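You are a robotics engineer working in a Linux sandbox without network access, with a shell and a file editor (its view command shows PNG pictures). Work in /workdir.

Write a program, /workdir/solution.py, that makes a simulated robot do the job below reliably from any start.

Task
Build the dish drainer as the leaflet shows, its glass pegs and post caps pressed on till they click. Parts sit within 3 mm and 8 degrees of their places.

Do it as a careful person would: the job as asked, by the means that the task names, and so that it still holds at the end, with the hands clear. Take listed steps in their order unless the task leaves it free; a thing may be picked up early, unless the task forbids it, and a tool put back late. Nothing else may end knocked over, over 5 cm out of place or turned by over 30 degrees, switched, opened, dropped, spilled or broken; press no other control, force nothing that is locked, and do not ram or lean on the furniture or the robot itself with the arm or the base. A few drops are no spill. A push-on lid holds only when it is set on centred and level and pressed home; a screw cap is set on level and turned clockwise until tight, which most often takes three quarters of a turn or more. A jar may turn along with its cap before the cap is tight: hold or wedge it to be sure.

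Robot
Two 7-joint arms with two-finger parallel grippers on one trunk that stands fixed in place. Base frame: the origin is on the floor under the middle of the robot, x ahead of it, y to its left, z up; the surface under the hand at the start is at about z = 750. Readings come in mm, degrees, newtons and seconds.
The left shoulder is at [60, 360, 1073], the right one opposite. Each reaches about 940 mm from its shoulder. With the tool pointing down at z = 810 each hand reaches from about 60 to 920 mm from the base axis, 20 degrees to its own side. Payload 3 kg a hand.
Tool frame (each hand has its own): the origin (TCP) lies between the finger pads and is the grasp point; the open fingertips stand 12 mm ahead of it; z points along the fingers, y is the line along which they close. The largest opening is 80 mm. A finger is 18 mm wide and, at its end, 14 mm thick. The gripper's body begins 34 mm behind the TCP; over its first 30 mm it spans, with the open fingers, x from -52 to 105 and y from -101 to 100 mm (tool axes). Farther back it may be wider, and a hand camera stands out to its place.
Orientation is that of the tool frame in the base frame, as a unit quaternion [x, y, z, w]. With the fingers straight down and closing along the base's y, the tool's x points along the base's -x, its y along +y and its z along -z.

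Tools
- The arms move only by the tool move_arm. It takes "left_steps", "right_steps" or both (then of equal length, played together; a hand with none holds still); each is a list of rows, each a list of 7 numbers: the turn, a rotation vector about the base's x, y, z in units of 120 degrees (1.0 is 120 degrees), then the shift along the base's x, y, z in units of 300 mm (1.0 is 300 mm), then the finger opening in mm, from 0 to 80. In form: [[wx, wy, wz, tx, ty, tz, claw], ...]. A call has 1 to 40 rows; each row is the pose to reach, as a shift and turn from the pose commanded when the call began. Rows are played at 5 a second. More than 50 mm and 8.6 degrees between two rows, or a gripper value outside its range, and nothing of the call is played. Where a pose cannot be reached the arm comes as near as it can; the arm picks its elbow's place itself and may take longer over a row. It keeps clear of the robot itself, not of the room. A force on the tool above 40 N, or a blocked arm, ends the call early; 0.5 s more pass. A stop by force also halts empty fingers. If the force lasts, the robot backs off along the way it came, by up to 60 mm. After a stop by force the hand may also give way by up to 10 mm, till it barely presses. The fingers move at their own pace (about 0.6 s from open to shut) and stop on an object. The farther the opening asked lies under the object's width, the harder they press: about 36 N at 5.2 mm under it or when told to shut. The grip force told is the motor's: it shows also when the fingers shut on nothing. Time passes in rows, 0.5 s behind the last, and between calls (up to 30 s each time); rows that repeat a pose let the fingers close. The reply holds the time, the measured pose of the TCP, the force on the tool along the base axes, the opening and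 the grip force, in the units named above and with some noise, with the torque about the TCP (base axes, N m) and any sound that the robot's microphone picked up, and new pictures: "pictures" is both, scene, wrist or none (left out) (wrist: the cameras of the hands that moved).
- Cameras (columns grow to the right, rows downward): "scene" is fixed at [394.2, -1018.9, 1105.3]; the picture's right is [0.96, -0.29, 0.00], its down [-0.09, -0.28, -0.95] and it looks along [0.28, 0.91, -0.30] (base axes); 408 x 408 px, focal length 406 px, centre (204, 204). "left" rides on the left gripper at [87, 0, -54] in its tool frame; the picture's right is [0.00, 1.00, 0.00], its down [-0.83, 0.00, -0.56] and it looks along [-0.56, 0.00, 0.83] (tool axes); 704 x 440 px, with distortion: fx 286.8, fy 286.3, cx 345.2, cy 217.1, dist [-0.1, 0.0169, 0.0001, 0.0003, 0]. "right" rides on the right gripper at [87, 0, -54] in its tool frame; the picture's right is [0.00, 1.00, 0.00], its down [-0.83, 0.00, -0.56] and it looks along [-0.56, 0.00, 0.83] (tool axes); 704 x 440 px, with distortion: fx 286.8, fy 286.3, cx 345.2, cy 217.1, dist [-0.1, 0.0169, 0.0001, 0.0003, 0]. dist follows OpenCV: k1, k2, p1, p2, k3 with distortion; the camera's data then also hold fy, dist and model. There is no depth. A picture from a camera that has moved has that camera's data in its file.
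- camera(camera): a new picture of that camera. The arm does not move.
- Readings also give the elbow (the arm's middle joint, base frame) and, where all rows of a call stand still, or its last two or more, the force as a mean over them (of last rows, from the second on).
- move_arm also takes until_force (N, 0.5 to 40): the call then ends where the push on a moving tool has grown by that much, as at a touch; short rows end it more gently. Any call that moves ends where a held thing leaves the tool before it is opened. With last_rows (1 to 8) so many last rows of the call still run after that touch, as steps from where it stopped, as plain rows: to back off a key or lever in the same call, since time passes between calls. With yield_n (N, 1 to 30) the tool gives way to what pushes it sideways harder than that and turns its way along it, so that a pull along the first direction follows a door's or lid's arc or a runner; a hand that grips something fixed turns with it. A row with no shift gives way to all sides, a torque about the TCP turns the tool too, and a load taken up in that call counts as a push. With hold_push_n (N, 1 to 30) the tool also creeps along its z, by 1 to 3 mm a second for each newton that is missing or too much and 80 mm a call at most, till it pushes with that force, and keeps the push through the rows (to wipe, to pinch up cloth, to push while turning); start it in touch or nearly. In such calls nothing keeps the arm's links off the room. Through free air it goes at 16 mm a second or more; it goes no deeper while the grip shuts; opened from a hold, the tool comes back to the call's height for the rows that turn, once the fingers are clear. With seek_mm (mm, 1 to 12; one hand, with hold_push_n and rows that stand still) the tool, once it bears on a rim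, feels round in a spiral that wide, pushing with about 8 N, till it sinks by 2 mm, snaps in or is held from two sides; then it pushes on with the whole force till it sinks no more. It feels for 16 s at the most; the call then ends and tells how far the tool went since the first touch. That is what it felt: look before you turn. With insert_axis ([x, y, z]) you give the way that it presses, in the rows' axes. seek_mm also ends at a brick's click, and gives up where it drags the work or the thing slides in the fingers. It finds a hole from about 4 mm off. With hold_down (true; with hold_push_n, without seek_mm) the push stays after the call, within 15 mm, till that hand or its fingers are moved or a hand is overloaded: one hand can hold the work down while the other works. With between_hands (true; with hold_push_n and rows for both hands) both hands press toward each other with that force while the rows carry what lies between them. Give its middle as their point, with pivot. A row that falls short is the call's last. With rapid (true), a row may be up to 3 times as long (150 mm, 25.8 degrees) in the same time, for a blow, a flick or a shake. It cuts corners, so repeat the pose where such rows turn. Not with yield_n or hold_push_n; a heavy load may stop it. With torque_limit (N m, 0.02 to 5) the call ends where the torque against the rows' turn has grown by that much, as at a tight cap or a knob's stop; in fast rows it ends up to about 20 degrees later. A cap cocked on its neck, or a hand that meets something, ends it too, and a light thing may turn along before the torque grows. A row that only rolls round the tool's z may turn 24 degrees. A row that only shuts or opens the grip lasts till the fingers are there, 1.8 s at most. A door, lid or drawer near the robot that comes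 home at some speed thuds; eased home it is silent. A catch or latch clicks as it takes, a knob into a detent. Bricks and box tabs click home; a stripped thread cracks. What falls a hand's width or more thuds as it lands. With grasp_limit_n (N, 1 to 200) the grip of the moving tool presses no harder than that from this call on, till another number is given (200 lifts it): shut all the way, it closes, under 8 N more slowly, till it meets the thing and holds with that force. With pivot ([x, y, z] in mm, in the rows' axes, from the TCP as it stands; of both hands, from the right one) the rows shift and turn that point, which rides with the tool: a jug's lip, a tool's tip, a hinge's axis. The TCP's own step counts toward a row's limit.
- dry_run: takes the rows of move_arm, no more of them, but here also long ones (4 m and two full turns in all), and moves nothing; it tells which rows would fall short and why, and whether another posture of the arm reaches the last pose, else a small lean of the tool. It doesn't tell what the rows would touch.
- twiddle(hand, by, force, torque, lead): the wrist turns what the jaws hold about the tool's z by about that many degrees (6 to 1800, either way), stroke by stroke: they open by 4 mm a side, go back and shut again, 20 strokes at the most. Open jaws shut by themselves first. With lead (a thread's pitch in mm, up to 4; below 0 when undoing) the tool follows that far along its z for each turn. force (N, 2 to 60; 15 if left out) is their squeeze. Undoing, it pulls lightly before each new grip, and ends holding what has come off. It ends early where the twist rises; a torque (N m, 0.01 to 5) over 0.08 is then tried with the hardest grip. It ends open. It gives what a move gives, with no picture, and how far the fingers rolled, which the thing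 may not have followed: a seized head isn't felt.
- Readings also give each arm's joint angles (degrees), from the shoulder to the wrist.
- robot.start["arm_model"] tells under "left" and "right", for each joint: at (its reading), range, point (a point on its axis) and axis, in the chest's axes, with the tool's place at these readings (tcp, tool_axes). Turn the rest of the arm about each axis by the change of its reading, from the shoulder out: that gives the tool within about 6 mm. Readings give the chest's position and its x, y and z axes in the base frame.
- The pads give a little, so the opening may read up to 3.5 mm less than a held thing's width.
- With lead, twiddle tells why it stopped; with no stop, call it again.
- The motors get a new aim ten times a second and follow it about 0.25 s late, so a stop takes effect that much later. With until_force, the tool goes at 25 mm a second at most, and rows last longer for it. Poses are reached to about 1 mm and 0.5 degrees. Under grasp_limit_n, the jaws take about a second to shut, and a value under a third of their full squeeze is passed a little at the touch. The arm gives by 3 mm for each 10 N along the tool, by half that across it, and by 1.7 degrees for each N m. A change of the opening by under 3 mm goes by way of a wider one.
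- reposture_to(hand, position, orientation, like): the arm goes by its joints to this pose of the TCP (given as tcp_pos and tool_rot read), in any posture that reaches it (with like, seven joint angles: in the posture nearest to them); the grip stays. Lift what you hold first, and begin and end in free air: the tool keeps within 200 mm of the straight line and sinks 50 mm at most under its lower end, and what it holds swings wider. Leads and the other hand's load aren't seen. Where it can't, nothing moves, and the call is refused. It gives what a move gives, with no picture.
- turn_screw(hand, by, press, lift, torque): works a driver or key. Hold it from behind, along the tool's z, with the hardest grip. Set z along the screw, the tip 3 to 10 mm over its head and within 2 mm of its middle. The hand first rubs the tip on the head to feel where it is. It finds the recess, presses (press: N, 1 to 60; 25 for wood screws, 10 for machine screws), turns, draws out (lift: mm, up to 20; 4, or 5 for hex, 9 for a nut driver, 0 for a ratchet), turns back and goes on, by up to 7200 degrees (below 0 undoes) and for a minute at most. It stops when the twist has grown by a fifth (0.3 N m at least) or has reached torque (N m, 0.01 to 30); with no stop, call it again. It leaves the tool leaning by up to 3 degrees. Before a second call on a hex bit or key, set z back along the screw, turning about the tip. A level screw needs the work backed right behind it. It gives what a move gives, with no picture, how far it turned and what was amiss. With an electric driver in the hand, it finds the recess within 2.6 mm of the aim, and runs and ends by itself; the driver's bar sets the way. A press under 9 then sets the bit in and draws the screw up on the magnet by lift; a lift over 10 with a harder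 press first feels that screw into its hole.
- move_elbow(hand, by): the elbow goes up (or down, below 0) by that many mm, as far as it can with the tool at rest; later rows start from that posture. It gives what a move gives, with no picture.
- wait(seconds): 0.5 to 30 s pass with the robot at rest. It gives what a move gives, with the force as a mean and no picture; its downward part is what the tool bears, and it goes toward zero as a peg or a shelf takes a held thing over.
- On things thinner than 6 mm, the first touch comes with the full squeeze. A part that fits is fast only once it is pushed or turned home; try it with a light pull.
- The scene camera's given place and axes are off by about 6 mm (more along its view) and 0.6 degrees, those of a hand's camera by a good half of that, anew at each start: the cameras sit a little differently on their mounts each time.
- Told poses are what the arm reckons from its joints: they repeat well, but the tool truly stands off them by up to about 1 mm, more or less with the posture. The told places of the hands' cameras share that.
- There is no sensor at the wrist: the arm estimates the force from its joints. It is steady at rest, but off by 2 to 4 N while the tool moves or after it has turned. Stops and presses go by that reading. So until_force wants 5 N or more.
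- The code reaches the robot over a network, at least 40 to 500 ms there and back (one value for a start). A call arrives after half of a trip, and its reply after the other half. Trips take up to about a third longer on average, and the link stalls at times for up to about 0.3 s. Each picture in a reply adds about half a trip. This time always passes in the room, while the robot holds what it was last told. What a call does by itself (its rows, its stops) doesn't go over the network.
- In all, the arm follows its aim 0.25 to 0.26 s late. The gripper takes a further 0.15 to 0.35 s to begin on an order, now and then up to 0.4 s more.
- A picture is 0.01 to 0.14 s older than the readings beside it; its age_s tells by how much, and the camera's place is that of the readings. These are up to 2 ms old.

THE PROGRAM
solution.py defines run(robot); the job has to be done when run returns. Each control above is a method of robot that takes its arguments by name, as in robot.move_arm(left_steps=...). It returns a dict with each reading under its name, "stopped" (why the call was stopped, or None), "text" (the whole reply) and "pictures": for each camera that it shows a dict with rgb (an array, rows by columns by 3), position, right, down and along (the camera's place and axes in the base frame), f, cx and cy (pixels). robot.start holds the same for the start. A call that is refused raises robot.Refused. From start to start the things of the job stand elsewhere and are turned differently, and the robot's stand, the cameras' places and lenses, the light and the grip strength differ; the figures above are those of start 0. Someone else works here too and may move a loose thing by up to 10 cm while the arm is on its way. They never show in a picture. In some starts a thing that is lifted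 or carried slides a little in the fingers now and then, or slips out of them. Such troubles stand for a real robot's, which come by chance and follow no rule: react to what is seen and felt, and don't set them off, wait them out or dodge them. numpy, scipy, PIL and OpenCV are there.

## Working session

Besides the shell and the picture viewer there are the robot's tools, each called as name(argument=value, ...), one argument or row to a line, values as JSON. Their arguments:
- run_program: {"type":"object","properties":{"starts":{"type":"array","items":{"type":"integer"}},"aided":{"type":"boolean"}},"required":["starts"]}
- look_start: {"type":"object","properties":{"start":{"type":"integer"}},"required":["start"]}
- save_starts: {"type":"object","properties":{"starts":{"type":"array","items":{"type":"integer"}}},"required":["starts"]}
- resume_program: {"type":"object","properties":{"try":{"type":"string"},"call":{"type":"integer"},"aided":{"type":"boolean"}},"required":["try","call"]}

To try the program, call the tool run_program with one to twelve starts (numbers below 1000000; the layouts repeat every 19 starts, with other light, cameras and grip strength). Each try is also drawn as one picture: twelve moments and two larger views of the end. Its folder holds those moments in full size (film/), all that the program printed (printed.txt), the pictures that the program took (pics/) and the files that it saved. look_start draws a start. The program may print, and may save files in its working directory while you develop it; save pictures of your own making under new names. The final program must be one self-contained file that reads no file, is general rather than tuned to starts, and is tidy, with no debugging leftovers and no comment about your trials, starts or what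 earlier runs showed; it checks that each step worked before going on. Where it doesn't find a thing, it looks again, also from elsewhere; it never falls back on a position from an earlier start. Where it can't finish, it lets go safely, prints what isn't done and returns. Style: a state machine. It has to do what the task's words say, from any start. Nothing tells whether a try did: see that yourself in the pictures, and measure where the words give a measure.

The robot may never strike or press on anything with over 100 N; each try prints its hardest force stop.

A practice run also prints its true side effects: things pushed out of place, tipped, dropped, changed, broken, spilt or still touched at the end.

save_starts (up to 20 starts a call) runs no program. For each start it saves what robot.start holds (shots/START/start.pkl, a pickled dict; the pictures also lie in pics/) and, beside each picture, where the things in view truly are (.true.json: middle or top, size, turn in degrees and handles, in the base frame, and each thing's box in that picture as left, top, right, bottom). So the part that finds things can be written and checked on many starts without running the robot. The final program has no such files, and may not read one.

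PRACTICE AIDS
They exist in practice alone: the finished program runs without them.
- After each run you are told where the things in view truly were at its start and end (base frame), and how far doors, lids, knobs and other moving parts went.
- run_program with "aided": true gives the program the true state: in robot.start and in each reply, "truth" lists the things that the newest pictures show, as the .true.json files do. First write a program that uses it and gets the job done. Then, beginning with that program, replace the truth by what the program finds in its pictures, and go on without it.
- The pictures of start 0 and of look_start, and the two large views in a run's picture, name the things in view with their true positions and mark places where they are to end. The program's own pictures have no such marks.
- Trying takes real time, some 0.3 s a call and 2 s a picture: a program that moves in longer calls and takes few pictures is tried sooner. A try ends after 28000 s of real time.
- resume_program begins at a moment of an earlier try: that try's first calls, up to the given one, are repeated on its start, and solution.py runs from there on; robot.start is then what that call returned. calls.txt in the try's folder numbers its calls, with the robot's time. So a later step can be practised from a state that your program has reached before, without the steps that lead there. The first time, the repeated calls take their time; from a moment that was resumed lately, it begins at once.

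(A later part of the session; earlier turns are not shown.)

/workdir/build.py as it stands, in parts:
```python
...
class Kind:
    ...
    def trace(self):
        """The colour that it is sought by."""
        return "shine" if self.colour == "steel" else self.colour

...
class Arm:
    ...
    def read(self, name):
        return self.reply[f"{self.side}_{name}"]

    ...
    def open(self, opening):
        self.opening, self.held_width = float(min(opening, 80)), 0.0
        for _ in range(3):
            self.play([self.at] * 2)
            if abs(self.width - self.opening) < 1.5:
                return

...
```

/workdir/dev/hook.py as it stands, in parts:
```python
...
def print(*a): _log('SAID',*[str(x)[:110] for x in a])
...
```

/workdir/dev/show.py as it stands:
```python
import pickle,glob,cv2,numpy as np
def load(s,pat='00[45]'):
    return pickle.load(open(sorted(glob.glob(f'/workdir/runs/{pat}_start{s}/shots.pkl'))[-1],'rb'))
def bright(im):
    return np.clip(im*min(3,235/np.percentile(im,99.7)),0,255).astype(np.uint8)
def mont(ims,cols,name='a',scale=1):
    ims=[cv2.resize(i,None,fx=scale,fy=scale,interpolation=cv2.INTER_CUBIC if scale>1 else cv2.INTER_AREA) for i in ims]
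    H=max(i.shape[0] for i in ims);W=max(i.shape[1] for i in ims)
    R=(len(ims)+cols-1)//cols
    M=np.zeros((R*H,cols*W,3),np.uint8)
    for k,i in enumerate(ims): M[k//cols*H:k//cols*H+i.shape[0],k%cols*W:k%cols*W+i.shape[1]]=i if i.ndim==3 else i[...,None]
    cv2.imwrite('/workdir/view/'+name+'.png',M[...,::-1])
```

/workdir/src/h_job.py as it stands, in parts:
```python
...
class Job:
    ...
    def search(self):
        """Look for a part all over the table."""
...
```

```bash
cd /workdir; cp -r src dev/src_024; grep -v "^   !" runs/024_start207/log.txt | sed -n 1,60p | cut -c1-210
```

```text
survey #0-7 t37 25s  (rail (555 -260 772) 0 0.91) (rail (524 -170 756) 0 0.89) (rail (435 -434 756) 0 0.91) (rail (390 -330 772) 9 0.88) ( cup (671 170 794) 0 0.87) ( cap (715 -371 758) 0 0.84) ( cap (739 -306 
choose  t37 3s  == plate hoop left 3.00 [384.8 256.0 794.4] -> [439.7 -6.6 760.0] tilt 0 seat lean 15 15
inspect #8-9 t73 1s (0.72 [0.3 0.1 0.0 0.0 0.0 0.2])
grasp #10-10 t84 0s (0.77)
SAID Setback: the plate hoop slipped out of the fingers
look_round #11-14 t106 8s  (hoop (379 254 799) 12 0.76) missing (0 0 0 0 0 0 0) base (0.93 0.90 0.90 0.95) [0.2 -0.3 0.0 0.0]
choose  t106 3s  == plate hoop left 3.46 [378.6 254.5 799.2] -> [440.0 -7.0 760.0] tilt 12 seat lean 6 0
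inspect #15-16 t123 1s (0.73 [0.3 0.1 0.1 -0.2 0.4 0.2])
grasp #17-17 t135 0s (0.61)
align #18-19 t161 2s (0.86 0.88 [2.1 -1.3 -0.7] 0.79 0.89 [0.4 -1.2 -0.5]) base (0.91 0.86) [-0.2 0.2 -0.2 0.0]
insert  t175 0s (wiggle 12.25 True [0.4 0.2 0.3 0.2 0.0 0.3] 0)
verify #20-20 t181 0s (0.71 [0.9 0.2 -0.1 -0.0 -0.2 0.2]) base (0.87) [0.0 -0.1 0.3 0.0]
choose  t181 0s  == plate hoop left 4.80 [475.1 257.7 794.5] -> [472.7 -6.4 760.1] tilt 0 seat lean 15 15
SAID Setback: a plate hoop is not where it was seen
inspect #21-22 t191 1s (0.36 [-4.6 -11.7 6.4 -12.2 -1.1 -28.8])
look_round #23-26 t204 9s  (hoop (462 258 795) 10 0.77) missing (0 0 0 0 0 0 0) base (0.89 0.83 0.87 0.89) [0.3 -0.0 -0.2 0.0]
choose  t204 6s  == plate hoop left 1.68 [520.0 259.2 794.5] -> [539.1 -5.4 759.9] tilt 0 seat lean 15 15
SAID Setback: a plate hoop has been moved
inspect #27-28 t226 1s (0.68 [0.4 7.1 0.4 -8.4 -0.3 -0.3])
look_round #29-32 t240 9s  (hoop (552 260 795) 10 0.75) missing (0 0 0 0 0 0 0) base (0.92 0.82 0.85 0.92) [0.0 0.1 0.0 0.0]
choose  t240 7s  == plate hoop left 2.53 [507.5 259.1 794.5] -> [539.1 -5.3 759.9] tilt 8 seat lean 15 15
SAID Setback: a plate hoop has been moved
inspect #33-34 t262 1s (0.80 [-0.1 -0.3 -0.2 -0.3 1.1 0.2])
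look_round #35-38 t276 12s  (hoop (417 257 795) 9 0.77) missing (0 0 0 0 0 0 0) base (0.87 0.83 0.92 0.88) [-0.2 -0.1 -0.1 -0.0]
choose  t276 3s  == plate hoop left 3.26 [417.3 256.8 794.7] -> [571.9 -4.9 759.8] tilt 9 seat lean 15 15
SAID Setback: a corner post has been moved
inspect #39-40 t298 1s (0.77 [0.1 -0.9 0.2 -0.8 -0.3 0.3])
look_round #41-44 t313 19s  missing (0 0 0 1 0 0 0) base (0.86 0.82 0.00 0.90) [0.1 -0.3 -0.0 -0.0]
search #45-60 t418 49s  (post (425 363 833) 0 0.46) missing (0 0 0 0 0 0 0) base (0.91 0.93 0.92 0.95) [-0.2 0.4 0.2 0.0]
choose  t418 3s  == plate hoop left 3.85 [417.0 257.0 794.9] -> [571.8 -4.8 759.9] tilt 8 seat lean 16 15
SAID Setback: a glass peg has been moved
inspect #61-62 t455 1s (0.78 [0.0 -0.2 0.0 -0.3 -0.5 0.1])
look_round #63-66 t469 6s  ( peg (581 367 798) 0 0.89) missing (0 0 0 0 0 0 0) base (0.91 0.62 0.00 0.94) [0.3 -0.3 0.0 0.1]
choose  t469 3s  == plate hoop left 3.01 [461.7 257.9 794.5] -> [572.1 -5.1 760.0] tilt 10 seat lean 15 15
SAID Setback: a corner post has been moved
inspect #67-68 t484 1s (0.80 [0.1 0.2 -0.2 -0.1 0.6 0.0])
look_round #69-72 t499 38s  missing (0 0 0 1 0 0 0) base (0.82 0.87 0.00 0.93) [-0.0 -0.2 0.1 -0.1]
search #73-88 t630 70s  (post (373 362 818) 0 0.79) missing (0 0 0 0 0 0 0) base (0.90 0.93 0.91 0.96) [-0.3 0.5 -0.0 0.0]
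choose  t630 3s  == plate hoop left 3.87 [416.9 257.2 794.9] -> [571.7 -4.8 760.1] tilt 8 seat lean 16 15
SAID Setback: a corner post has been moved
inspect #89-90 t668 1s (0.78 [0.1 0.3 0.1 0.3 0.6 -0.3])
look_round #91-94 t683 23s  missing (0 0 0 1 0 0 0) base (0.89 0.67 0.00 0.91) [0.4 -0.3 -0.1 0.0]
search #95-102 t742 22s  (post (478 364 818) 0 0.79) missing (0 0 0 0 0 0 0) base (0.94 0.93 0.92 0.92) [-0.2 0.1 0.2 -0.0]
choose  t742 3s  == plate hoop left 3.84 [417.0 256.8 795.0] -> [571.9 -5.0 760.2] tilt 8 seat lean 16 15
SAID Setback: a glass peg has been moved
inspect #103-104 t776 1s (0.77 [-0.3 0.0 -0.2 -0.1 0.4 0.0])
look_round #105-108 t790 7s  ( peg (633 368 798) 0 0.85) missing (0 0 0 0 0 0 0) base (0.89 0.14 0.00 0.90) [0.1 0.1 -0.1 0.1]
choose  t790 3s  == plate hoop left 3.82 [417.1 256.8 794.8] -> [572.0 -4.8 760.1] tilt 8 seat lean 15 15
inspect #109-110 t806 1s (0.79 [-0.1 -0.1 -0.0 0.1 -0.2 -0.0])
grasp #111-111 t818 0s (0.62)
align #112-112 t828 0s (0.89 0.90 [-1.0 2.0 -0.6]) base (0.91) [-0.3 0.0 -0.3 -0.0]
insert  t839 0s (wiggle 10.59 True [-0.4 0.1 -0.3 0.1 0.0 -0.2] 0)
verify #113-113 t845 0s (0.76 [-0.5 0.0 0.1 -0.1 -0.0 0.4]) base (0.81) [-0.1 0.1 -0.1 -0.0]
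choose  t845 0s  == plate hoop left 6.05 [461.5 258.3 794.3] -> [472.6 -6.3 759.7] tilt 10 seat lean 16 15
SAID Setback: a corner post has been moved
inspect #114-115 t855 1s (0.72 [-0.0 4.4 0.9 -0.7 0.1 -0.2])
look_round #116-119 t871 21s  missing (0 0 0 1 0 0 0) base (0.85 0.70 0.00 0.90) [0.5 -0.7 0.1 0.1]
search #120-135 t992 63s  (post (525 365 817) 0 0.74) missing (0 0 0 0 0 0 0) base (0.89 0.88 0.87 0.95) [-0.2 0.5 0.3 -0.1]
choose  t992 3s  == plate hoop left 6.11 [456.6 258.2 794.3] -> [472.9 -6.5 760.1] tilt 11 seat lean 16 15
SAID Setback: a corner post has been moved
```

```bash
cd /workdir && grep -n -B8 -A4 "slipped" runs/024_start208/log.txt | cut -c1-220; cat dev/off.py
```

```text
58-grasp #53-53 t483 0s (0.86)
59-align #54-54 t489 0s (0.95 0.95 [-0.7 -0.2 -0.2]) base (0.74) [-0.2 0.2 0.1 -0.1]
60-insert  t494 0s (True [-0.1 0.3 -0.5 0.0 0.0 0.0] 0)
61-verify #55-55 t502 0s (0.80 [0.6 -0.3 -0.3 -0.3 -0.4 0.0]) base (0.70) [-0.3 0.1 -0.1 0.1]
62-choose  t502 2s  == corner post left 0.15 [478.8 488.0 817.5] -> [702.7 10.7 760.3] tilt 0 seat lean 0 0
63-inspect #56-57 t514 1s (0.76 [-0.0 -0.1 -0.1 0.0 0.0 -0.0])
64-grasp #58-58 t530 0s (0.73)
65-   ! left 533.40 thud, thud stopped in row 12 (left hand): the held thing left the tool; the commanded pose is now the measured one (558.30 318.00 971.30) 0.00
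66:SAID Setback: the corner post slipped out of the fingers
67-look_round #59-62 t549 18s  missing (0 0 0 1 0 0 0) base (0.77 0.65 0.73 0.79) [-0.1 -0.4 -0.4 0.0]
68-SAID A corner post was not found.
69-search #63-78 t669 84s  missing (0 0 0 1 0 0 0) base (0.77 0.79 0.73 0.70) [-0.3 0.1 0.4 0.0]
70-choose  t669 2s  == corner post left 0.00 [531.0 487.2 817.5] -> [551.2 275.5 760.5] tilt 0 seat lean 0 0
import sys,time,glob; sys.path.insert(0,'/workdir/dev')
from show import *
exec(compile(''.join(open(f).read() for f in sorted(glob.glob('/workdir/src/*.py'))),'/workdir/build.py','exec'))
open('/workdir/build.py','w').write(''.join(open(f).read() for f in sorted(glob.glob('/workdir/src/*.py'))))
np.set_printoptions(precision=2,suppress=True,linewidth=200)
S=[0,1,4,7,8,10,11,12,13,15,16,17,18]
def mkviews(s):
    D=load(s);cams={'left':Camera(),'right':Camera()};vs=[]
    for sh in D['shots']:
        p=sh['pic'];told=pose(p['position'],Rotation.from_matrix(np.array([p['right'],p['down'],p['along']]).T).as_matrix())@inverse(Camera.NOMINAL)
        told[:3,3]=(told[:3,3]+sh['pose'][0])/2
        v=View(cams[sh['hand']],p,told,80);v.rgb=p['rgb'];vs.append(v)
    return D,cams,vs
def draw(v,items,scale=1):
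    im=cv2.resize(bright(v.rgb),None,fx=scale,fy=scale,interpolation=cv2.INTER_CUBIC)
    for sh,at in items:
        T=inverse(v.eye)@at;eye=inverse(T)[:3,3];X,Tn,fa=sh.outline(eye);uv,ok=v.project(apply(T,X))
        for p in (uv[ok&fa&~sh.hides(X,eye,-.4)]+.5)*scale-.5:cv2.circle(im,tuple(int(round(x)) for x in p),1,(255,0,0),-1)
    return im[::-1,::-1]
def pp(at): return np.r_[at[:3,3],heading(at),angle(at[:3,2],UP)].round(1)
import os
def survey_data(s,run=None):
    if run is None and s in S:
        D,cams,vs=mkviews(s);return D,cams,vs[:4]+vs[8:12]+vs[4:8]+vs[12:18]
    D=load(s,run or '007');cams={'left':Camera(),'right':Camera()};vs=[]
    for sh in D['shots']:
        v=View(cams[sh['hand']],sh['pic'],sh['tool'],sh['w']);v.rgb=sh['pic']['rgb'];v.tag=sh['tag'];vs.append(v)
    return D,cams,vs
def calibrated(s,run=None):
    D,cams,vs=survey_data(s,run);f=f'/workdir/dev/cache/cal{s}{run}.pkl'
    if not os.path.exists(f):
        rv,lv,sv=vs[:4],vs[4:8],vs[:8]
        calibrate_on_fingers(cams['right'],rv);calibrate_on_fingers(cams['left'],lv)
        x,y,a=patches(colour_map(sv,'green',762),300,190,1,range(0,180,3))[0]
        c=[search(BASE,None,flat(x,y,750,a+k),(4,4,0,0,0,1.5),sv[2:6]) for k in(0,180)];at=c[rate(BASE,None,c,sv,2).argmax()]
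        body=Estimate(at,(5,5,.3,0,0,2));mounts={c:Estimate(c.mount,(2,2,2,.3,.3,.3)) for c in cams.values()}
        adjust([Sighting(v,BASE,body,mount=mounts[v.camera]) for v in sv]+finger_sightings(rv,mounts[cams['right']])+finger_sightings(lv,mounts[cams['left']]))
        pickle.dump(({h:(mounts[c].at,c.wood) for h,c in cams.items()},body.at),open(f,'wb'))
    m,B=pickle.load(open(f,'rb'))
    for h in cams: cams[h].mount,cams[h].wood=m[h]
    return D,cams,vs,B
def ray(v,uv):
    r=cv2.undistortPoints(((np.array(uv,float)-v.centre)/v.focal).reshape(-1,1,2),np.eye(3),np.array(v.distortion))[0,0]
    return v.eye[:3,3],v.eye[:3,:3]@[*r,1]
KN={k.name:k for k in KINDS}
def scene_of(s):
    b,g,t,tr,lf,ps=pickle.load(open(f'/workdir/dev/cache/scene{s}.pkl','rb'));sc=Scene();sc.base,sc.ground,sc.table=b,np.where(g<800,np.minimum(g,775),g),t
    sc.inland=(ndimage.distance_transform_edt(sc.table)*CELL).astype(np.float32);sc.trays=list(zip((TRAY,RAIL_TRAY),tr));sc.leaflet=[(LEAFLET,lf)];sc.loose=[Part(KN[n],a) for n,a in ps];return sc
class FakeRobot:
    start=pickle.load(open('/workdir/shots/5/start.pkl','rb'))
def arms(): return [Arm(FakeRobot,s) for s in ('left','right')]
def top(sc,marks=()):
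    h=sc.relief().layers[0]-750;im=cv2.applyColorMap(np.clip(np.sqrt(np.maximum(h,0))*18,0,255).astype(np.uint8),cv2.COLORMAP_TURBO)[...,::-1].copy()
    im[~np.kron(sc.table,np.ones((2,2),bool))]//=2
    for p,c in [(p.centre,(255,255,255)) for p in sc.stock(CAP)]+[(m,(255,0,255)) for m in marks]:
        cv2.circle(im,tuple(((p[:2]-Relief.ORIGIN)/1.25).astype(int)[::-1].tolist()),12,c,2)
    return im[60:660,60:1120][::-1,::-1]
def loadrun(name):
    f=open(sorted(glob.glob(f'/workdir/runs/{name}/shots.pkl') or glob.glob(f'/workdir/runs/{name}*/shots.pkl'))[-1],'rb');D=dict(shots=[])
    while True:
        try:x=pickle.load(f)
        except Exception:return D
        if 'tag' in x:D['shots'].append(x)
        else:D.update(x)
class Run:
    def __init__(s,name):
        s.D=loadrun(name);s.sh=s.D['shots'];s.cams={h:Camera() for h in ('left','right')}
        for h,c in s.cams.items(): c.mount,c.wood=s.sh[-1]['state']['cams'][h]
    def view(s,k):
        x=s.sh[k];p=dict(x['pic']);p['rgb']=cv2.imdecode(p['rgb'],1);o,w,_=x['state']['arms']['left' if x['hand']=='right' else 'right']
        v=View(s.cams[x['hand']],p,x['tool'],x['w'],[(HAND,o),(finger_shape(w),o)]);v.rgb=p['rgb'];return v
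    def scene(s,k):
        t=s.sh[k]['state'];sc=Scene();sc.base,sc.ground,sc.table=t['base'],s.D['ground'],s.D['table']
        sc.inland=(ndimage.distance_transform_edt(sc.table)*CELL).astype(np.float32);sc.trays=list(zip((TRAY,RAIL_TRAY),t['trays']));sc.leaflet=[(LEAFLET,a) for a in t['leaflet']];sc.loose=[Part(KN[n],a,m,mv) for n,a,m,mv in t['loose']]
        sc.fitted=[(KN[n],dict(STEPS)[KN[n]][i]) for n,i in t['fitted']];return sc
    def plan(s,k): return s.sh[k]['state']['plan']
    def part(s,k,sc): return min(sc.loose,key=lambda q:distance(q.at,s.plan(k)['at']))
    def held(s,k): p=s.plan(k);return s.sh[k]['state']['arms'][p['arm']][0]@inverse(p['grip'])
def crop(v,items,point,half=110,scale=2):
    im=draw(v,items,scale);u=(v.size-1-v.project(apply(inverse(v.eye),point))[0])*scale
    return cv2.getRectSubPix(np.ascontiguousarray(im),(int(2*half*scale),)*2,tuple(map(float,u)))
def planned(R,k,half=100,scale=1.5):
    p=R.plan(k);kind=KN[p['kind']];return crop(R.view(k),[(kind.shape,p['at'])],Part(kind,p['at']).centre,half,scale)
def surv(n):
    sh,m,B=pickle.load(open(f'/workdir/dev/cache/surv/{n}.pkl','rb'));cams={h:Camera() for h in m};vs=[]
    for h,c in cams.items():c.mount,c.wood=m[h]
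    for x in sh:
        rgb=cv2.imdecode(x['pic']['rgb'],1);vs.append(View(cams[x['hand']],dict(x['pic'],rgb=rgb),x['tool'],80));vs[-1].rgb=rgb
    return vs,B
class Case(Run):
    def __init__(s,name):
        s.f=f'/workdir/dev/cache/{"cases" if name[-1].isdigit() else "rods"}/{name}.pkl';s.c=c=pickle.load(open(s.f,'rb'));s.D=c['D'];s.sh=s.D['shots'];s.cams={h:Camera() for h in ('left','right')}
        for h,cam in s.cams.items(): cam.mount,cam.wood=s.sh[-1]['state']['cams'][h]
        s.kind,s.spot=KN[c['kind']],c['spot'];s.true=None if c['true'] is None else Part(s.kind,c['true']);s.sc=s.scene(0);s.vs=[s.view(i) for i in range(len(s.sh)-1)];s.sc.track_base(s.vs)
    def label(s,at): s.c['true']=at;pickle.dump(s.c,open(s.f,'wb'))
def ps(p): return p and f'{p.centre.round().astype(int).tolist()} t{p.tilt:.0f} {p.merit:.2f}'.replace(', ',',')
```

```bash
cd /workdir; awk '$1>70 && $1<92' runs/024_start207/trace.txt | cut -c1-330; echo; awk '$1>845 && $1<862' runs/024_start200/trace.txt | cut -c1-330; echo; awk '$1>76 && $1<92' runs/024_start205/trace.txt | cut -c1-330
```

```text
70.10 inspect l 21 [439.3 278.1 893.2] err [-0.5 0.2 1.1] [-0.1 0.2 0.1] F [2.2 0.0 1.4] w 79.90 q (-5 -8 16 158 35 31 72)  
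71.10 inspect l 2 [438.8 278.3 894.3] err [0.1 0.3 -0.3] [0.2 0.0 -0.0] F [2.7 0.4 1.4] w 79.90 q (-5 -8 16 158 35 31 72) {'pictures': 'wrist'} 
72.20 inspect l 2 [364.3 276.1 893.2] err [0.4 0.4 -0.2] [-0.3 -0.2 0.2] F [2.0 0.9 0.2] w 79.90 q (-1 -20 17 171 42 31 70)  
73.10 inspect l 2 [364.7 276.5 893.0] err [0.1 -0.2 0.1] [-0.0 0.3 -0.0] F [1.9 0.8 -0.1] w 79.90 q (-1 -20 17 171 42 31 70) {'pictures': 'wrist'} 
75.40 grasp l 2 [364.8 276.4 893.0] err [0.0 0.0 0.0] [0.0 0.0 0.0] F [2.3 0.6 -0.3] w 22.30 q (-1 -20 17 171 42 31 70)  
76.90 grasp l 3 [384.7 256.2 851.0] err [-0.3 -0.9 0.8] [0.3 -0.1 -0.2] F [2.4 0.9 0.2] w 22.30 q (2 -6 18 166 49 21 66)  
77.80 grasp l 2 [384.4 255.3 851.8] err [0.1 0.2 -0.5] [-0.0 0.0 0.2] F [1.9 0.9 0.5] w 22.30 q (2 -5 18 166 49 20 66) {'pictures': 'wrist'} 
80.10 grasp l 8 [384.7 256.2 819.5] err [-0.0 0.1 0.3] [-0.2 0.1 -0.2] F [0.7 0.6 0.0] w 22.30 q (3 3 18 163 59 15 56) {'until_force': 8} 
81.50 grasp l 4 [384.7 256.2 816.0] err [-0.0 0.2 -0.5] [-0.2 -0.0 -0.1] F [0.6 -0.8 0.6] w 22.30 q (3 4 18 163 60 15 54) {'until_force': 6} 
83.10 grasp l 3 [384.7 256.5 815.5] err [0.0 0.0 0.1] [0.0 0.0 0.0] F [0.5 -0.7 0.2] w 5.30 q (3 4 18 163 60 15 54)  
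84.70 grasp l 5 [384.7 256.5 840.6] err [-0.3 -0.3 -0.2] [0.0 0.2 -0.1] F [-0.9 -0.7 -0.4] w 5.30 q (3 -3 18 165 52 19 62)  
86.60 carry l 34 [439.7 -6.8 855.7] err [-52.7 250.2 51.9] [-3.7 -2.7 172.3] F [-0.1 -1.2 -1.2] w 0.00 q (1 -18 19 166 37 31 70)  ((stopped in row 7 (left hand) the held thing left the tool; the commanded pose is now the measured one))
87.40 recover l 1 [387.0 243.3 907.6] err [0.0 0.2 -0.1] [0.0 0.0 0.0] F [-0.8 -1.8 -1.1] w 0.00 q (1 -18 19 166 37 31 70)  
89.00 recover l 5 [387.0 243.5 980.0] err [0.2 0.0 0.3] [0.0 0.0 -0.0] F [-1.0 -0.7 -1.3] w 0.00 q (-1 -31 18 163 31 47 76)  
89.70 recover r 1 [300.2 -380.0 1049.9] err [0.0 0.0 -0.0] [-0.0 0.3 -0.0] F [-1.8 -0.3 -1.2] w 79.90 q (2 -62 -7 169 -6 72 1)  

845.20 inspect r 3 [830.5 -297.5 841.9] err [0.2 -0.0 -0.5] [-0.3 -0.2 0.0] F [-1.5 -0.3 1.1] w 30.40 q (6 50 -2 82 2 33 -2)  
846.30 inspect r 2 [830.7 -297.5 841.4] err [-0.0 -0.4 0.0] [0.1 0.0 0.0] F [-1.9 0.5 1.4] w 30.40 q (6 50 -2 82 2 33 -2) {'pictures': 'wrist'} 
849.00 grasp r 2 [830.8 -298.0 841.3] err [0.0 0.0 0.0] [0.0 0.0 0.0] F [-1.7 0.5 1.3] w 37.40 q (6 50 -2 82 2 33 -2)  
850.60 grasp r 4 [857.6 -350.4 786.4] err [-0.0 -0.1 0.8] [-0.1 0.2 0.0] F [0.4 -1.5 1.1] w 37.40 q (1 61 -1 70 3 34 -7)  
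851.60 grasp r 2 [857.6 -350.5 787.2] err [-0.1 0.1 0.0] [0.0 0.0 0.0] F [0.5 -1.3 2.6] w 37.40 q (1 61 -1 70 3 34 -7) {'pictures': 'wrist'} 
853.40 grasp r 5 [857.6 -350.4 768.1] err [-0.1 0.4 -0.1] [0.4 0.0 0.1] F [-0.9 0.3 0.1] w 37.40 q (1 63 0 69 3 33 -7) {'until_force': 8} 
854.80 grasp r 4 [857.6 -350.4 764.6] err [0.3 -0.4 0.6] [-0.3 -0.1 0.0] F [-0.7 0.1 1.9] w 37.10 q (1 64 -1 69 3 33 -7) {'until_force': 6} 
855.80 grasp r 3 [857.9 -350.8 765.2] err [-0.5 -0.0 -0.2] [0.3 0.1 0.0] F [-0.4 0.3 -0.8] w 28.90 q (1 64 0 69 3 33 -7)  ((stopped in row 1 (right hand) the force on the tool passed its limit at 40 N (the readings are from after the stop); the))
857.00 grasp r 2 [857.4 -350.8 765.0] err [0.5 0.3 0.2] [0.0 -0.1 -0.0] F [-0.4 0.4 -2.2] w 37.10 q (1 64 0 68 3 33 -7)  
858.20 grasp r 3 [857.6 -350.4 786.4] err [0.1 0.1 -0.3] [0.0 -0.1 0.1] F [-0.4 -0.8 -0.6] w 37.10 q (1 61 0 70 3 34 -7)  
859.80 inspect r 4 [842.1 -407.1 841.8] err [-0.9 0.2 -0.1] [0.1 -0.1 0.2] F [-0.9 1.6 -2.6] w 37.10 q (-4 52 0 79 4 35 -12)  
860.80 inspect r 2 [841.3 -406.9 841.7] err [0.2 -0.2 -0.2] [-0.1 -0.0 -0.1] F [0.4 1.2 -2.6] w 37.10 q (-4 52 0 79 4 35 -12) {'pictures': 'wrist'} 

78.20 grasp r 2 [787.3 -132.5 841.4] err [0.0 -0.1 0.0] [0.0 0.0 0.0] F [-0.9 -1.6 2.0] w 36.80 q (10 49 8 84 5 36 -40)  
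79.80 grasp r 4 [843.9 -150.3 786.1] err [0.1 0.6 0.9] [-0.3 -0.1 0.1] F [-0.5 -0.9 0.0] w 36.80 q (10 66 7 60 4 43 -42)  
81.10 grasp r 2 [843.9 -149.7 787.0] err [-0.4 -0.4 -0.5] [-0.0 0.1 0.0] F [-0.2 -1.9 -0.4] w 36.80 q (10 66 7 60 4 43 -42) {'pictures': 'wrist'} 
83.10 grasp r 5 [843.9 -150.3 768.1] err [0.4 0.3 0.7] [-0.3 0.0 0.2] F [0.8 1.3 1.7] w 36.80 q (10 69 7 58 4 42 -42) {'until_force': 8} 
84.90 grasp r 5 [843.9 -150.3 764.6] err [0.4 0.1 0.5] [0.3 -0.3 -0.3] F [0.6 1.1 0.7] w 36.80 q (9 69 7 58 4 41 -42) {'until_force': 6} 
86.20 grasp r 3 [844.3 -150.3 765.1] err [-0.1 -0.3 -0.8] [-0.1 0.2 0.0] F [-1.2 -0.1 -0.2] w 19.80 q (9 69 7 58 4 41 -42)  ((stopped in row 1 (right hand) the force on the tool passed its limit at 40 N (the readings are from after the stop); the))
88.00 grasp r 5 [844.2 -150.6 789.3] err [0.0 -0.2 0.4] [-0.0 -0.0 -0.0] F [-1.2 -0.4 -2.2] w 19.80 q (9 66 7 60 4 42 -41)  
```

```bash
cd /workdir && grep -B3 -A8 "passed its limit" runs/024_start200/log.txt | cut -c1-200; grep -B3 -A8 "passed its limit" runs/024_start205/log.txt | cut -c1-200; grep -n "def grasps" -A75 src/g_plan.py
```

```text
verify #103-103 t835 0s (0.72 [0.6 0.8 -0.6 0.8 -0.2 -0.1]) base (0.56) [-0.2 0.1 -0.1 -0.1]
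choose  t835 2s  == post cap right 2.84 [856.3 -350.3 759.1] -> [779.1 -11.9 871.4] tilt 0 seat lean 15 15
inspect #104-105 t846 2s (0.80 [1.2 -0.5 -1.2 0.0 0.0 -4.4])
   ! right 855.80 None stopped in row 1 (right hand): the force on the tool passed its limit at 40 N (the readings are from after the stop); the commande (857.80 -351.10 764.70) 28.90
SAID Setback: post cap: the fingers shut to 28.9 mm
grasp #106-106 t858 0s (0.77)
inspect #107-108 t863 2s (0.80 [0.4 0.2 -0.2 0.0 0.0 0.0])
grasp #109-109 t874 0s (0.76)
align #110-110 t880 0s (0.93 0.93 [-0.4 -0.5 0.1]) base (0.72) [-0.6 -0.3 -0.5 0.0]
insert  t885 0s (False [0.2 0.2 1.2 -0.4 0.1 -0.0] 0)
verify #111-111 t890 0s (0.76 [0.1 0.6 -0.4 0.7 -0.2 0.0]) base (0.74) [0.2 -0.1 0.1 -0.1]
choose  t890 2s  == post cap right 1.22 [809.5 -460.8 757.5] -> [515.9 4.1 871.1] tilt 0 seat lean 0 0
survey #0-7 t40 25s  (rail (640 -288 772) 0 0.89) (rail (586 -232 772) 0 0.86) (rail (665 -389 770) 3 0.94) (rail (526 -475 766) 6 0.88) ( cup (787 269 802) 0 0.90) ( cap (843 -151 758) 0 0.81) ( cap 
choose  t40 2s  == post cap right 1.31 [843.2 -151.3 757.8] -> [635.0 -480.0 750.0] tilt 0 DOWN0 lean 15 15
inspect #8-9 t75 1s (0.75 [0.5 1.1 -0.3 0.0 0.0 -12.8])
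   ! right 86.20 None stopped in row 1 (right hand): the force on the tool passed its limit at 40 N (the readings are from after the stop); the commande (843.80 -151.00 764.10) 19.80
grasp #10-10 t88 0s (0.76)
set_down #11-11 t100 0s (0.78 0.78 [-2.0 0.3 -1.2] -0.48)
choose  t103 2s  == post cap right 0.51 [525.8 -146.1 758.4] -> [582.5 -465.0 750.0] tilt 0 DOWN0 lean 0 0
inspect #12-13 t113 1s (0.76 [0.7 0.0 -0.5 0.0 0.0 10.4])
grasp #14-14 t130 0s (0.53)
set_down #15-15 t142 0s (0.90 0.90 [-0.6 -0.4 0.1] -0.33)
choose  t146 1s  == plate hoop left 2.41 [716.6 241.5 794.5] -> [673.1 -48.9 760.1] tilt 0 seat lean 0 0
inspect #16-17 t159 1s (0.81 [0.6 0.5 -0.1 0.0 0.0 -0.1])
134:def grasps(arm, relief, part, usable=None):
135-    """For each grip, the best way in which an arm can take up a part with it."""
136-    at, tries = part.at, []
137-    if usable is None:
138-        usable = GRIPS[part.kind] + ODD_GRIPS.get(part.kind, []) * bool(part.tilt > 20)
139-    if part.kind.is_round and part.tilt > 1:
140-        at = at @ flat(0, 0, 0, np.degrees(np.arctan2(at[2, 1], at[2, 0])))
141-    for frame, grip in itertools.product(alike(part.kind, at), usable):
142-        tool = frame @ grip.at
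143-        if lean(tool) < STEEPEST and abs(tool[2, 1]) < (0.25 if part.kind.is_round else 0.72):
144-            level = pose(tool[:3, 3], swing(tool[:3, 1], tool[:3, 1] * [1, 1, 0]) @ tool[:3, :3])
145-            tries.append((grip, tool, level))
146-    found, best, askew = [], {}, part.kind is HOOP and bool(part.tilt > 10)
147-    for width, gap in itertools.product({grip.width for grip, _, _ in tries}, (8, 4.5, 16)[:2 + askew]):
148-        group = [entry for entry in tries if entry[0].width == width]
149-        points = apply_each(np.array([level for _, _, level in group]), finger_points(width + 2 * gap))
150-        squeezed = apply_each(np.array([level for _, _, level in group]), finger_points(width))
151-        rises = np.maximum(relief.depth(points, FINGER_MARGINS), relief.depth(squeezed, [0])) + TIP_CLEARANCE
152-        for (grip, tool, level), rise in zip(group, np.maximum(rises.T, 0)):
153-            costs = FINGER_COSTS + 1.5 * excess(rise, 0.4 * grip.slack, grip.slack)
154-            cost = costs.min() + grip.cost + 3 * abs(tool[2, 1]) + abs(8 - gap) / 5 + lean(level) / 30
155-            if np.isfinite(cost):
156-                grasp = shifted(level, rise[costs.argmin()] * UP)
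157-                held = inverse(part.at) @ tool @ inverse(level) @ grasp
158-                found.append((grip, Transfer(cost, arm, part, grasp, held, width, width + 2 * gap)))
159-    if found:
160-        for (grip, transfer), cost in zip(found, hand_cost(arm, relief, np.array([t.grasp for _, t in found]))):
161-            failures = sum(norm(offset(tool, transfer.grasp)) < 12 for tool in part.failed)
162-            transfer.cost += cost + (3 * failures if failures < 3 else np.inf)
163-    for grip, transfer in sorted(found, key=lambda entry: entry[1].cost):
164-        if grip not in best and transfer.cost < np.inf:
165-            if not (askew and brushes(part, transfer.grasp, transfer.opening)):
166-                best[grip] = transfer
167-    return best
168-
169-
170-def cost_of(transfer):
171-    return transfer.cost if transfer else np.inf
172-
173-
174-def best_transfer(choices, relief, goals):
175-    """Of several grasps, the one that best brings the part to one of the goals."""
176-    best = None
177-    for choice in sorted(choices, key=cost_of):
178-        if choice.cost >= cost_of(best) - 0.3:
179-            break
180-        near = goals[lean(goals @ choice.grip) < STEEPEST]
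181-        if len(near):
182-            costs = choice.cost + release_cost(choice.arm, relief, near @ choice.grip, choice.width)
183-            if costs.min() < cost_of(best):
184-                best = replace(choice, cost=costs.min(), goal=near[costs.argmin()])
185-    return best
186-
187-
188-def way_round(arm, scene, goal):
189-    """Poses to carry a small thing by, so that it is least over the drainer and the table's edges."""
190-    def risk(bends):
191-        spots = [at[:3, 3] for at in (arm.at, *bends, goal)]
192-        points = np.concatenate([np.linspace(a, b, int(norm((b - a)[:2]) / 5) + 2) for a, b in zip(spots, spots[1:])])
193-        return np.sum(3.2 - np.tanh(scene.off_base(points) / 50) - 2 * np.tanh(scene.inland_at(points) / 65))
194-
195-    relief, corners = scene.relief(), []
196-    for x, y, _ in apply(scene.base, [(x, y, 0) for x in (-190, -150, 150, 190) for y in (-140, 140)]):
197-        tries = np.array([pose((x, y, goal[2, 3]), at[:3, :3]) for at in arm.path([goal, arm.at])])
198-        costs = hand_cost(arm, relief, tries)
199-        corners += [tries[costs.argmin()]] * bool(costs.min() < np.inf)
200-    return min((bends for count in range(3) for bends in itertools.permutations(corners, count)), key=risk)
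201-
202-
203-def route(arm, relief, goal, load, bends=()):
204-    """Poses that lead up, across and down to a goal, no higher than the things on the way call for; if that is
205-    easily done, by way of some bends."""
206-    start, best = arm.ready if arm.resting else arm.at, None
207-    tips = np.vstack([finger_points(arm.width), finger_points(arm.opening), load])
208-    aside = (520, arm.sign * 200, (start[2, 3] + goal[2, 3]) / 2)
209-    for toll, via in ((0, []), (-40, bends), (60, [pose(aside, start[:3, :3]), pose(aside, goal[:3, :3])])):
```

```bash
cd /workdir && sed -n 1,133p src/g_plan.py; grep -n "def finger_shape" -A22 src/c_models.py
```

```text
# ---------------------------------------------------------------- planning

HAND_POINTS = HAND.skin(13)
FINGER_MARGINS, FINGER_COSTS = (1.25, 2.5, 5, 9), np.array([3.0, 1.5, 0.4, 0.0])
TIP_CLEARANCE = 1.3
STEEPEST = 67                   # how far the tool may lean
CROWDED = 125                   # how far from the base the hand is out of its way


@cache
def finger_points(opening):
    return finger_shape(opening).skin(5)


@dataclass(eq=False)
class Grip:
    """A way to hold a part: the tool in the part's frame, the width there, and how much higher it would still hold."""
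    at: np.ndarray
    width: float
    slack: float
    cost: float


def grips(kind, spots, width, slack, frame=np.eye(4), tilts=range(-165, 181, 15)):
    """The grips at spots (x, z, cost) of a frame, at every tilt that keeps the hand off the part."""
    found, points = [], kind.shape.skin(4)
    for (x, z, cost), tilt in itertools.product(spots, tilts):
        at = frame @ tool_pose((x, 0, z), 0, tilt)
        if not HAND.holds(apply(inverse(at), points), 2).any():
            found.append(Grip(at, width, slack, cost))
    return found


GRIPS = {
    HOOP: grips(HOOP, [(0, 58, 0)], 6, 8) + grips(HOOP, [(0, 73, 3)], 6, 4, tilts=[0]),
    PEG: grips(PEG, [(0, 64, 0), (0, 70, 0.4), (0, 40, 0.6)], 13, 10),
    CUP: (grips(CUP, [(0, 74, 0), (0, 81, 0.4), (0, 67, 0.3)], 54, 8) + grips(CUP, [(0, 44, 0.6)], 52, 8)
          + grips(CUP, [(0, 16, 1)], 49, 8)),
    POST: grips(POST, [(0, 101, 0)], 9, 8) + grips(POST, [(0, 73, 0.5), (0, 50, 0.8)], 16, 10),
    LONG_RAIL: grips(LONG_RAIL, [(x, 6, abs(x) / 30) for x in range(-105, 106, 15)], 22, 15),
    SHORT_RAIL: grips(SHORT_RAIL, [(x, 6, abs(x) / 30) for x in range(-45, 46, 15)], 22, 15),
    CAP: grips(CAP, [(0, 14, 0), (0, 16, 0.3), (0, 8, 0.5), (0, 1, 1)], 21, 8),
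}
# Further grips, for parts that have fallen over.
ON_EDGE = pose((0, 0, 6), turn((90, 0, 0)))
FROM_EITHER_FACE = (*range(-45, 46, 15), *range(135, 226, 15))
ODD_GRIPS = {
    HOOP: (grips(HOOP, [(0, 56, 1)], 19, 14, flat(0, 0, 0, 90), (-65, -60, -45, -40, 40, 45, 60, 65))
           + grips(HOOP, [(0, 42, 1)], 19, 13, flat(0, 0, 0, 90), (*range(-135, -44, 15), *range(45, 136, 15)))
           + grips(HOOP, [(-25, 0, 1.5), (25, 0, 1.5)], 19, 13, shifted(ON_EDGE, 3.5 * UP), FROM_EITHER_FACE)
           + grips(HOOP, [(-21, 0, 2.5), (21, 0, 2.5)], 7, 12, shifted(ON_EDGE, 62.5 * UP), FROM_EITHER_FACE)
           + [grip for side in (-1, 1) for grip in grips(HOOP, [(0, 0, 2)], 6, 12, pose((40.7 * side, 0, 40),
              turn((0, 90 - 9 * side, 0)) @ ON_EDGE[:3, :3]), FROM_EITHER_FACE)]
           + grips(HOOP, [(0, 12, 1), (-38, 10, 1), (38, 10, 1), (-40, 44, 1.5), (40, 44, 1.5)], 6, 8)),
    PEG: grips(PEG, [(0, 12, 1)], 14, 10),
    POST: grips(POST, [(0, 10, 1), (0, 30, 1)], 16, 10) + grips(POST, [(0, 112, 1)], 9, 8),
    CAP: [Grip(CAP.middle @ pose(rotation=turn((roll, 0, 0))), 17, 8, 1) for roll in (-90, 90)],
    LONG_RAIL: grips(LONG_RAIL, [(x, z, 1) for x in (-90, -45, 0, 45, 90) for z in (-12, 12)], 12, 6, ON_EDGE),
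    SHORT_RAIL: grips(SHORT_RAIL, [(x, z, 1) for x in (-45, 0, 45) for z in (-12, 12)], 12, 6, ON_EDGE),
}


def alike(kind, at):
    """The poses that a part cannot be told apart in."""
    return np.array([at @ flat(0, 0, 0, spin) for spin in range(0, 360, 15 if kind.is_round else 180)])


def lowered(kind, at):
    """A low resting pose, and the same a little higher for fingers that reach below the part."""
    return np.concatenate([alike(kind, shifted(at, rise * UP)) for rise in (2, 10)])


def toppling(kind, at):
    """Leaning poses from which a part falls into a low resting pose when it is let go."""
    centre, points = pose(Part(kind, at).centre), kind.hull.skin(10)
    leans = [centre @ pose(rotation=turn(turn((0, 0, way))[0] * kind.topple)) @ inverse(centre)
             for way in range(0, 360, 30)]
    poses = np.concatenate([tip @ alike(kind, at)[::1 + 2 * kind.is_round] for tip in leans])
    poses[:, 2, 3] += apply(at, points)[:, 2].min() + 6 - apply_each(poses, points)[..., 2].min(1)
    return poses


def nearest_alike(kind, at, present):
    """Of those poses, the one that takes the least turn from the present one."""
    if kind.is_round:
        return pose(at[:3, 3], swing(present[:3, 2], at[:3, 2]) @ present[:3, :3])
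    return max(alike(kind, at), key=lambda other: other[:3, 0] @ present[:3, 0])


def lean(poses):
    """How far the tool is from pointing straight down."""
    return np.degrees(np.arccos(np.clip(-poses[..., 2, 2], -1, 1)))


def hand_cost(arm, relief, poses):
    """How awkward and how cramped each pose is for the arm and the hand; endless where it cannot be had."""
    cost, joints = arm.posture(poses)
    cost[relief.depth(joints, [12])[0] > 0] = np.inf
    possible = np.isfinite(cost)
    clear = relief.depth(apply_each(poses[possible], HAND_POINTS), (6, 12, 22)) < [[-3], [-6], [-12]]
    cost[possible] += np.array([np.inf, 2.0, 0.6, 0.0])[clear.sum(0)]
    return cost


def release_cost(arm, relief, poses, width):
    cost = hand_cost(arm, relief, poses) + excess(lean(poses), 0, STEEPEST) + lean(poses) / 20
    clear = relief.depth(apply_each(poses, finger_points(width + 8)), FINGER_MARGINS) < -0.5
    return cost + np.r_[np.inf, FINGER_COSTS][clear.sum(0)]


@dataclass
class Transfer:
    """One pick and place: the tool's pose at the pick, and the pose that the part is to get. Width 0 drags it."""
    cost: float
    arm: Arm
    part: Part
    grasp: np.ndarray
    grip: np.ndarray        # the tool in the part's frame once the fingers have squared it
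    width: float
    opening: float
    goal: np.ndarray = None
    seat: np.ndarray = None     # its place in the drainer; none if it is only set down elsewhere
    topples: bool = False       # it is let go leaning
    hauls: bool = False         # it stays in its seat and takes the drainer along


def brushes(part, tool, opening):
    """Whether the open fingers meet the part itself on their way straight down."""
    rim = apply(part.at, part.kind.shape.outline(apply(inverse(part.at), part.centre + 1e4 * UP))[0])
    back = inverse(tool)
    return finger_shape(opening).hides(apply(back, rim), apply(back, part.centre - 1e4 * UP), 0.9).any()


135:def finger_shape(opening):
136-    shape = Shape()
137-    for side in (-1, 1):
138-        shape.box(0, side * (opening / 2 + 7), 9.6, 12, 6.5, 7)
139-        shape.box(0, side * (opening / 2 + 7), -9, 9.6, 9, 7)
140-        shape.box(0, side * (opening / 2 + 13), -20, -8, 10, 8)
141-        shape.box(0, side * (opening / 2 + 16), -38, -20, 11, 12)
142-    return shape
143-
144-
145-def hand_shape():
146-    """The palm, the camera with its bracket, and the wrist."""
147-    shape = Shape()
148-    shape.box(0, 0, -70, -36, 21, 101)
149-    shape.box(0, 0, -125, -70, 30, 108)
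150-    shape.box(-36, 0, -95, -50, 16, 40)
151-    shape.box(89, 0, -76, -38, 17, 18)
152-    shape.box(50, 0, -110, -64, 25, 8)
153-    shape.box(0, 0, -155, -108, 36, 90)
154-    shape.cylinder(0, 0, -260, -108, 48)
155-    return shape
156-
157-
```

```bash
cd /workdir && cat > dev/capz.py <<'E'
import glob,re
for d in sorted(glob.glob('runs/02[34]_*')):
    L=open(d+'/log.txt').read().split('\n');T=[l.split() for l in open(d+'/trace.txt')];TT=open(d+'/trace.txt').read().split('\n')
    last=None
    for l in L:
        if l.startswith('choose') and '==' in l:last=l
        if l.startswith('grasp') and last and 'post cap' in last:
            t=int(re.search(r' t(\d+)',l).group(1));ln=re.search(r'lean (\d+)',last).group(1)
            rows=[x for x in TT if x and t-6<float(x.split()[0])<t+1 and 'until_force\': 6' in x]
            if rows and int(ln)>0:
                i=TT.index(rows[-1]);m=re.findall(r'\[([^\]]*)\]',TT[i]);m2=re.findall(r'\[([^\]]*)\]',TT[i+1])
                print(d[-3:],ln,m[0],'z %.1f'%(float(m[0].split()[2])+float(m[1].split()[2])),'after %.1f'%(float(m2[0].split()[2])+float(m2[1].split()[2])),'F',m[3],'|',m2[3],'STOP' if 'limit' in TT[i+1] else '', 'touch' if 'stopped' in TT[i] else '')
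E
python dev/capz.py
```

```text
152 30 894.1 -405.5 764.9 z 764.7 after 765.1 F 0.4 -0.2 0.4 | 0.7 -0.5 0.5  
152 15 878.4 -352.5 764.6 z 764.3 after 764.4 F 0.2 -0.1 -0.7 | -0.9 -0.2 -0.6  
153 17 476.9 -107.0 764.6 z 764.4 after 764.3 F 3.2 0.4 -0.5 | 2.5 0.0 -0.1  
153 14 570.2 184.1 764.5 z 765.3 after 765.3 F -2.5 -0.6 -2.1 | -1.9 0.8 -1.3  
153 15 835.7 -206.0 764.6 z 765.6 after 765.6 F -0.3 0.1 -0.3 | -0.5 0.1 -0.5  
153 1 700.3 -353.0 771.6 z 772.2 after 772.2 F 0.3 -0.6 -0.9 | 0.2 -1.1 -1.3  
163 15 826.0 132.5 764.6 z 764.3 after 764.5 F -0.4 0.3 0.4 | -0.7 0.4 0.3  
163 30 884.9 -102.5 767.5 z 767.6 after 767.6 F 0.2 0.7 -0.4 | 0.3 0.4 -0.4  
163 15 863.5 -145.7 764.6 z 764.7 after 764.5 F -1.3 1.0 -0.7 | -0.7 0.8 -1.0  
163 15 863.2 -145.5 764.6 z 764.2 after 764.1 F -0.4 0.7 0.1 | -0.3 1.4 0.3  
164 15 779.1 -7.4 765.2 z 765.2 after 765.3 F -0.2 0.1 -0.4 | -0.7 0.1 -0.9  
164 15 793.2 36.5 764.6 z 765.1 after 764.9 F -0.7 0.1 -0.1 | 0.0 0.1 -0.4  
164 15 841.9 -253.1 764.6 z 764.8 after 764.7 F 0.2 1.5 0.5 | -0.1 1.4 0.7  
164 1 571.8 389.3 783.4 z 783.9 after 783.8 F -0.4 1.2 1.9 | -0.3 1.6 2.0  
166 30 899.7 -310.2 764.9 z 765.3 after 765.4 F 0.2 -0.7 2.2 | 0.2 -0.4 3.5  
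166 30 900.1 -309.6 764.9 z 765.7 after 765.8 F -0.6 -0.8 -1.1 | -1.5 0.0 -0.5  
167 15 844.0 -149.2 764.6 z 765.5 after 765.5 F 0.5 -0.1 0.4 | 1.2 1.3 1.3  
167 30 914.8 -318.8 764.9 z 766.3 after 766.2 F 1.8 0.7 1.3 | -0.2 1.0 2.6  
167 43 817.7 -27.9 765.4 z 765.9 after 765.9 F 0.5 1.2 1.6 | 1.2 1.7 3.1  
167 45 522.8 -481.8 764.5 z 765.4 after 765.3 F -0.4 -2.1 3.7 | -0.3 -1.6 4.2  
167 15 861.5 -406.9 764.6 z 765.1 after 765.1 F -2.1 -2.1 2.8 | -1.3 -1.5 4.2  
169 45 620.0 -120.0 764.5 z 764.9 after 764.9 F 0.2 0.9 0.3 | 0.1 1.1 0.4  
169 45 565.1 -331.3 772.5 z 772.5 after 772.5 F 1.1 -1.7 0.9 | 1.5 -1.6 1.0  
169 15 688.0 -94.7 764.6 z 764.7 after 764.7 F 0.7 0.1 -0.6 | 0.0 -0.6 -1.4  
170 15 831.3 -118.9 764.6 z 764.7 after 764.5 F 0.4 0.9 -0.5 | 0.3 1.4 0.3  
170 15 820.7 -168.7 764.6 z 764.3 after 764.2 F -0.5 1.2 1.8 | -0.3 1.2 2.5  
170 15 514.4 105.7 764.6 z 764.7 after 764.6 F -0.7 -0.3 1.5 | -0.8 -0.4 1.4  
200 15 857.6 -350.4 764.6 z 765.2 after 765.0 F -0.7 0.1 1.9 | -0.4 0.3 -0.8 STOP 
200 15 857.9 -350.0 764.6 z 764.8 after 764.8 F -0.2 -1.2 1.6 | -0.4 -0.8 1.1  
201 15 827.3 132.6 766.6 z 766.6 after 766.5 F 0.6 0.2 0.6 | 0.6 0.1 0.6  
201 30 884.7 -102.4 766.5 z 766.5 after 766.5 F -0.5 0.5 0.0 | -0.5 -0.1 -0.7  
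201 15 862.9 -145.5 764.6 z 765.2 after 764.9 F -0.3 -0.3 -0.3 | 0.1 -0.9 -0.2  
202 15 779.5 -5.6 764.9 z 764.3 after 765.0 F -4.6 -3.9 6.7 | 0.5 -0.8 0.7  
202 15 793.0 35.1 764.6 z 764.1 after 764.1 F 1.0 0.2 0.4 | 1.1 0.3 0.2  
203 15 803.0 -267.2 764.6 z 765.5 after 765.4 F 0.2 0.1 0.1 | 0.0 -0.1 -0.2  
204 45 908.6 -236.1 766.2 z 766.4 after 766.3 F -1.4 0.3 1.7 | -0.6 -0.4 3.3  
204 30 899.3 -309.7 764.9 z 766.2 after 766.2 F 0.6 -1.0 1.6 | -0.2 -1.1 2.2  
205 15 843.9 -150.3 764.6 z 765.1 after 764.3 F 0.6 1.1 0.7 | -1.2 -0.1 -0.2 STOP 
205 30 914.6 -320.2 764.9 z 765.4 after 765.4 F 0.4 0.4 -1.2 | 0.3 0.9 -1.6  
205 15 861.3 -406.6 764.6 z 765.1 after 765.2 F 0.2 -0.3 -0.9 | 0.1 -0.6 -1.7  
206 30 901.1 -243.8 764.9 z 765.4 after 765.5 F 0.7 -0.7 1.0 | 1.2 -0.3 0.8  
209 30 895.3 -404.4 764.9 z 765.1 after 765.0 F 0.8 -1.4 0.9 | 0.6 -1.2 0.5  
209 15 879.0 -351.4 764.6 z 764.8 after 764.8 F 0.1 -0.8 0.2 | 0.4 -0.6 2.3  
210 15 477.2 -107.5 764.6 z 764.9 after 764.7 F 0.5 -0.3 1.2 | 1.5 -0.2 2.6  
210 15 835.0 -204.6 764.6 z 765.4 after 765.3 F 1.1 0.2 -1.1 | 1.1 -0.4 -1.0  
211 30 876.8 -331.8 764.9 z 765.1 after 765.4 F 1.4 1.2 -0.2 | -2.0 0.9 0.8  
211 15 888.7 -388.2 764.6 z 764.1 after 764.1 F 2.8 1.1 3.8 | 2.0 1.3 3.2  
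211 15 846.3 -284.1 764.6 z 764.5 after 764.4 F 1.1 0.7 0.9 | 1.2 0.5 -0.7  
```

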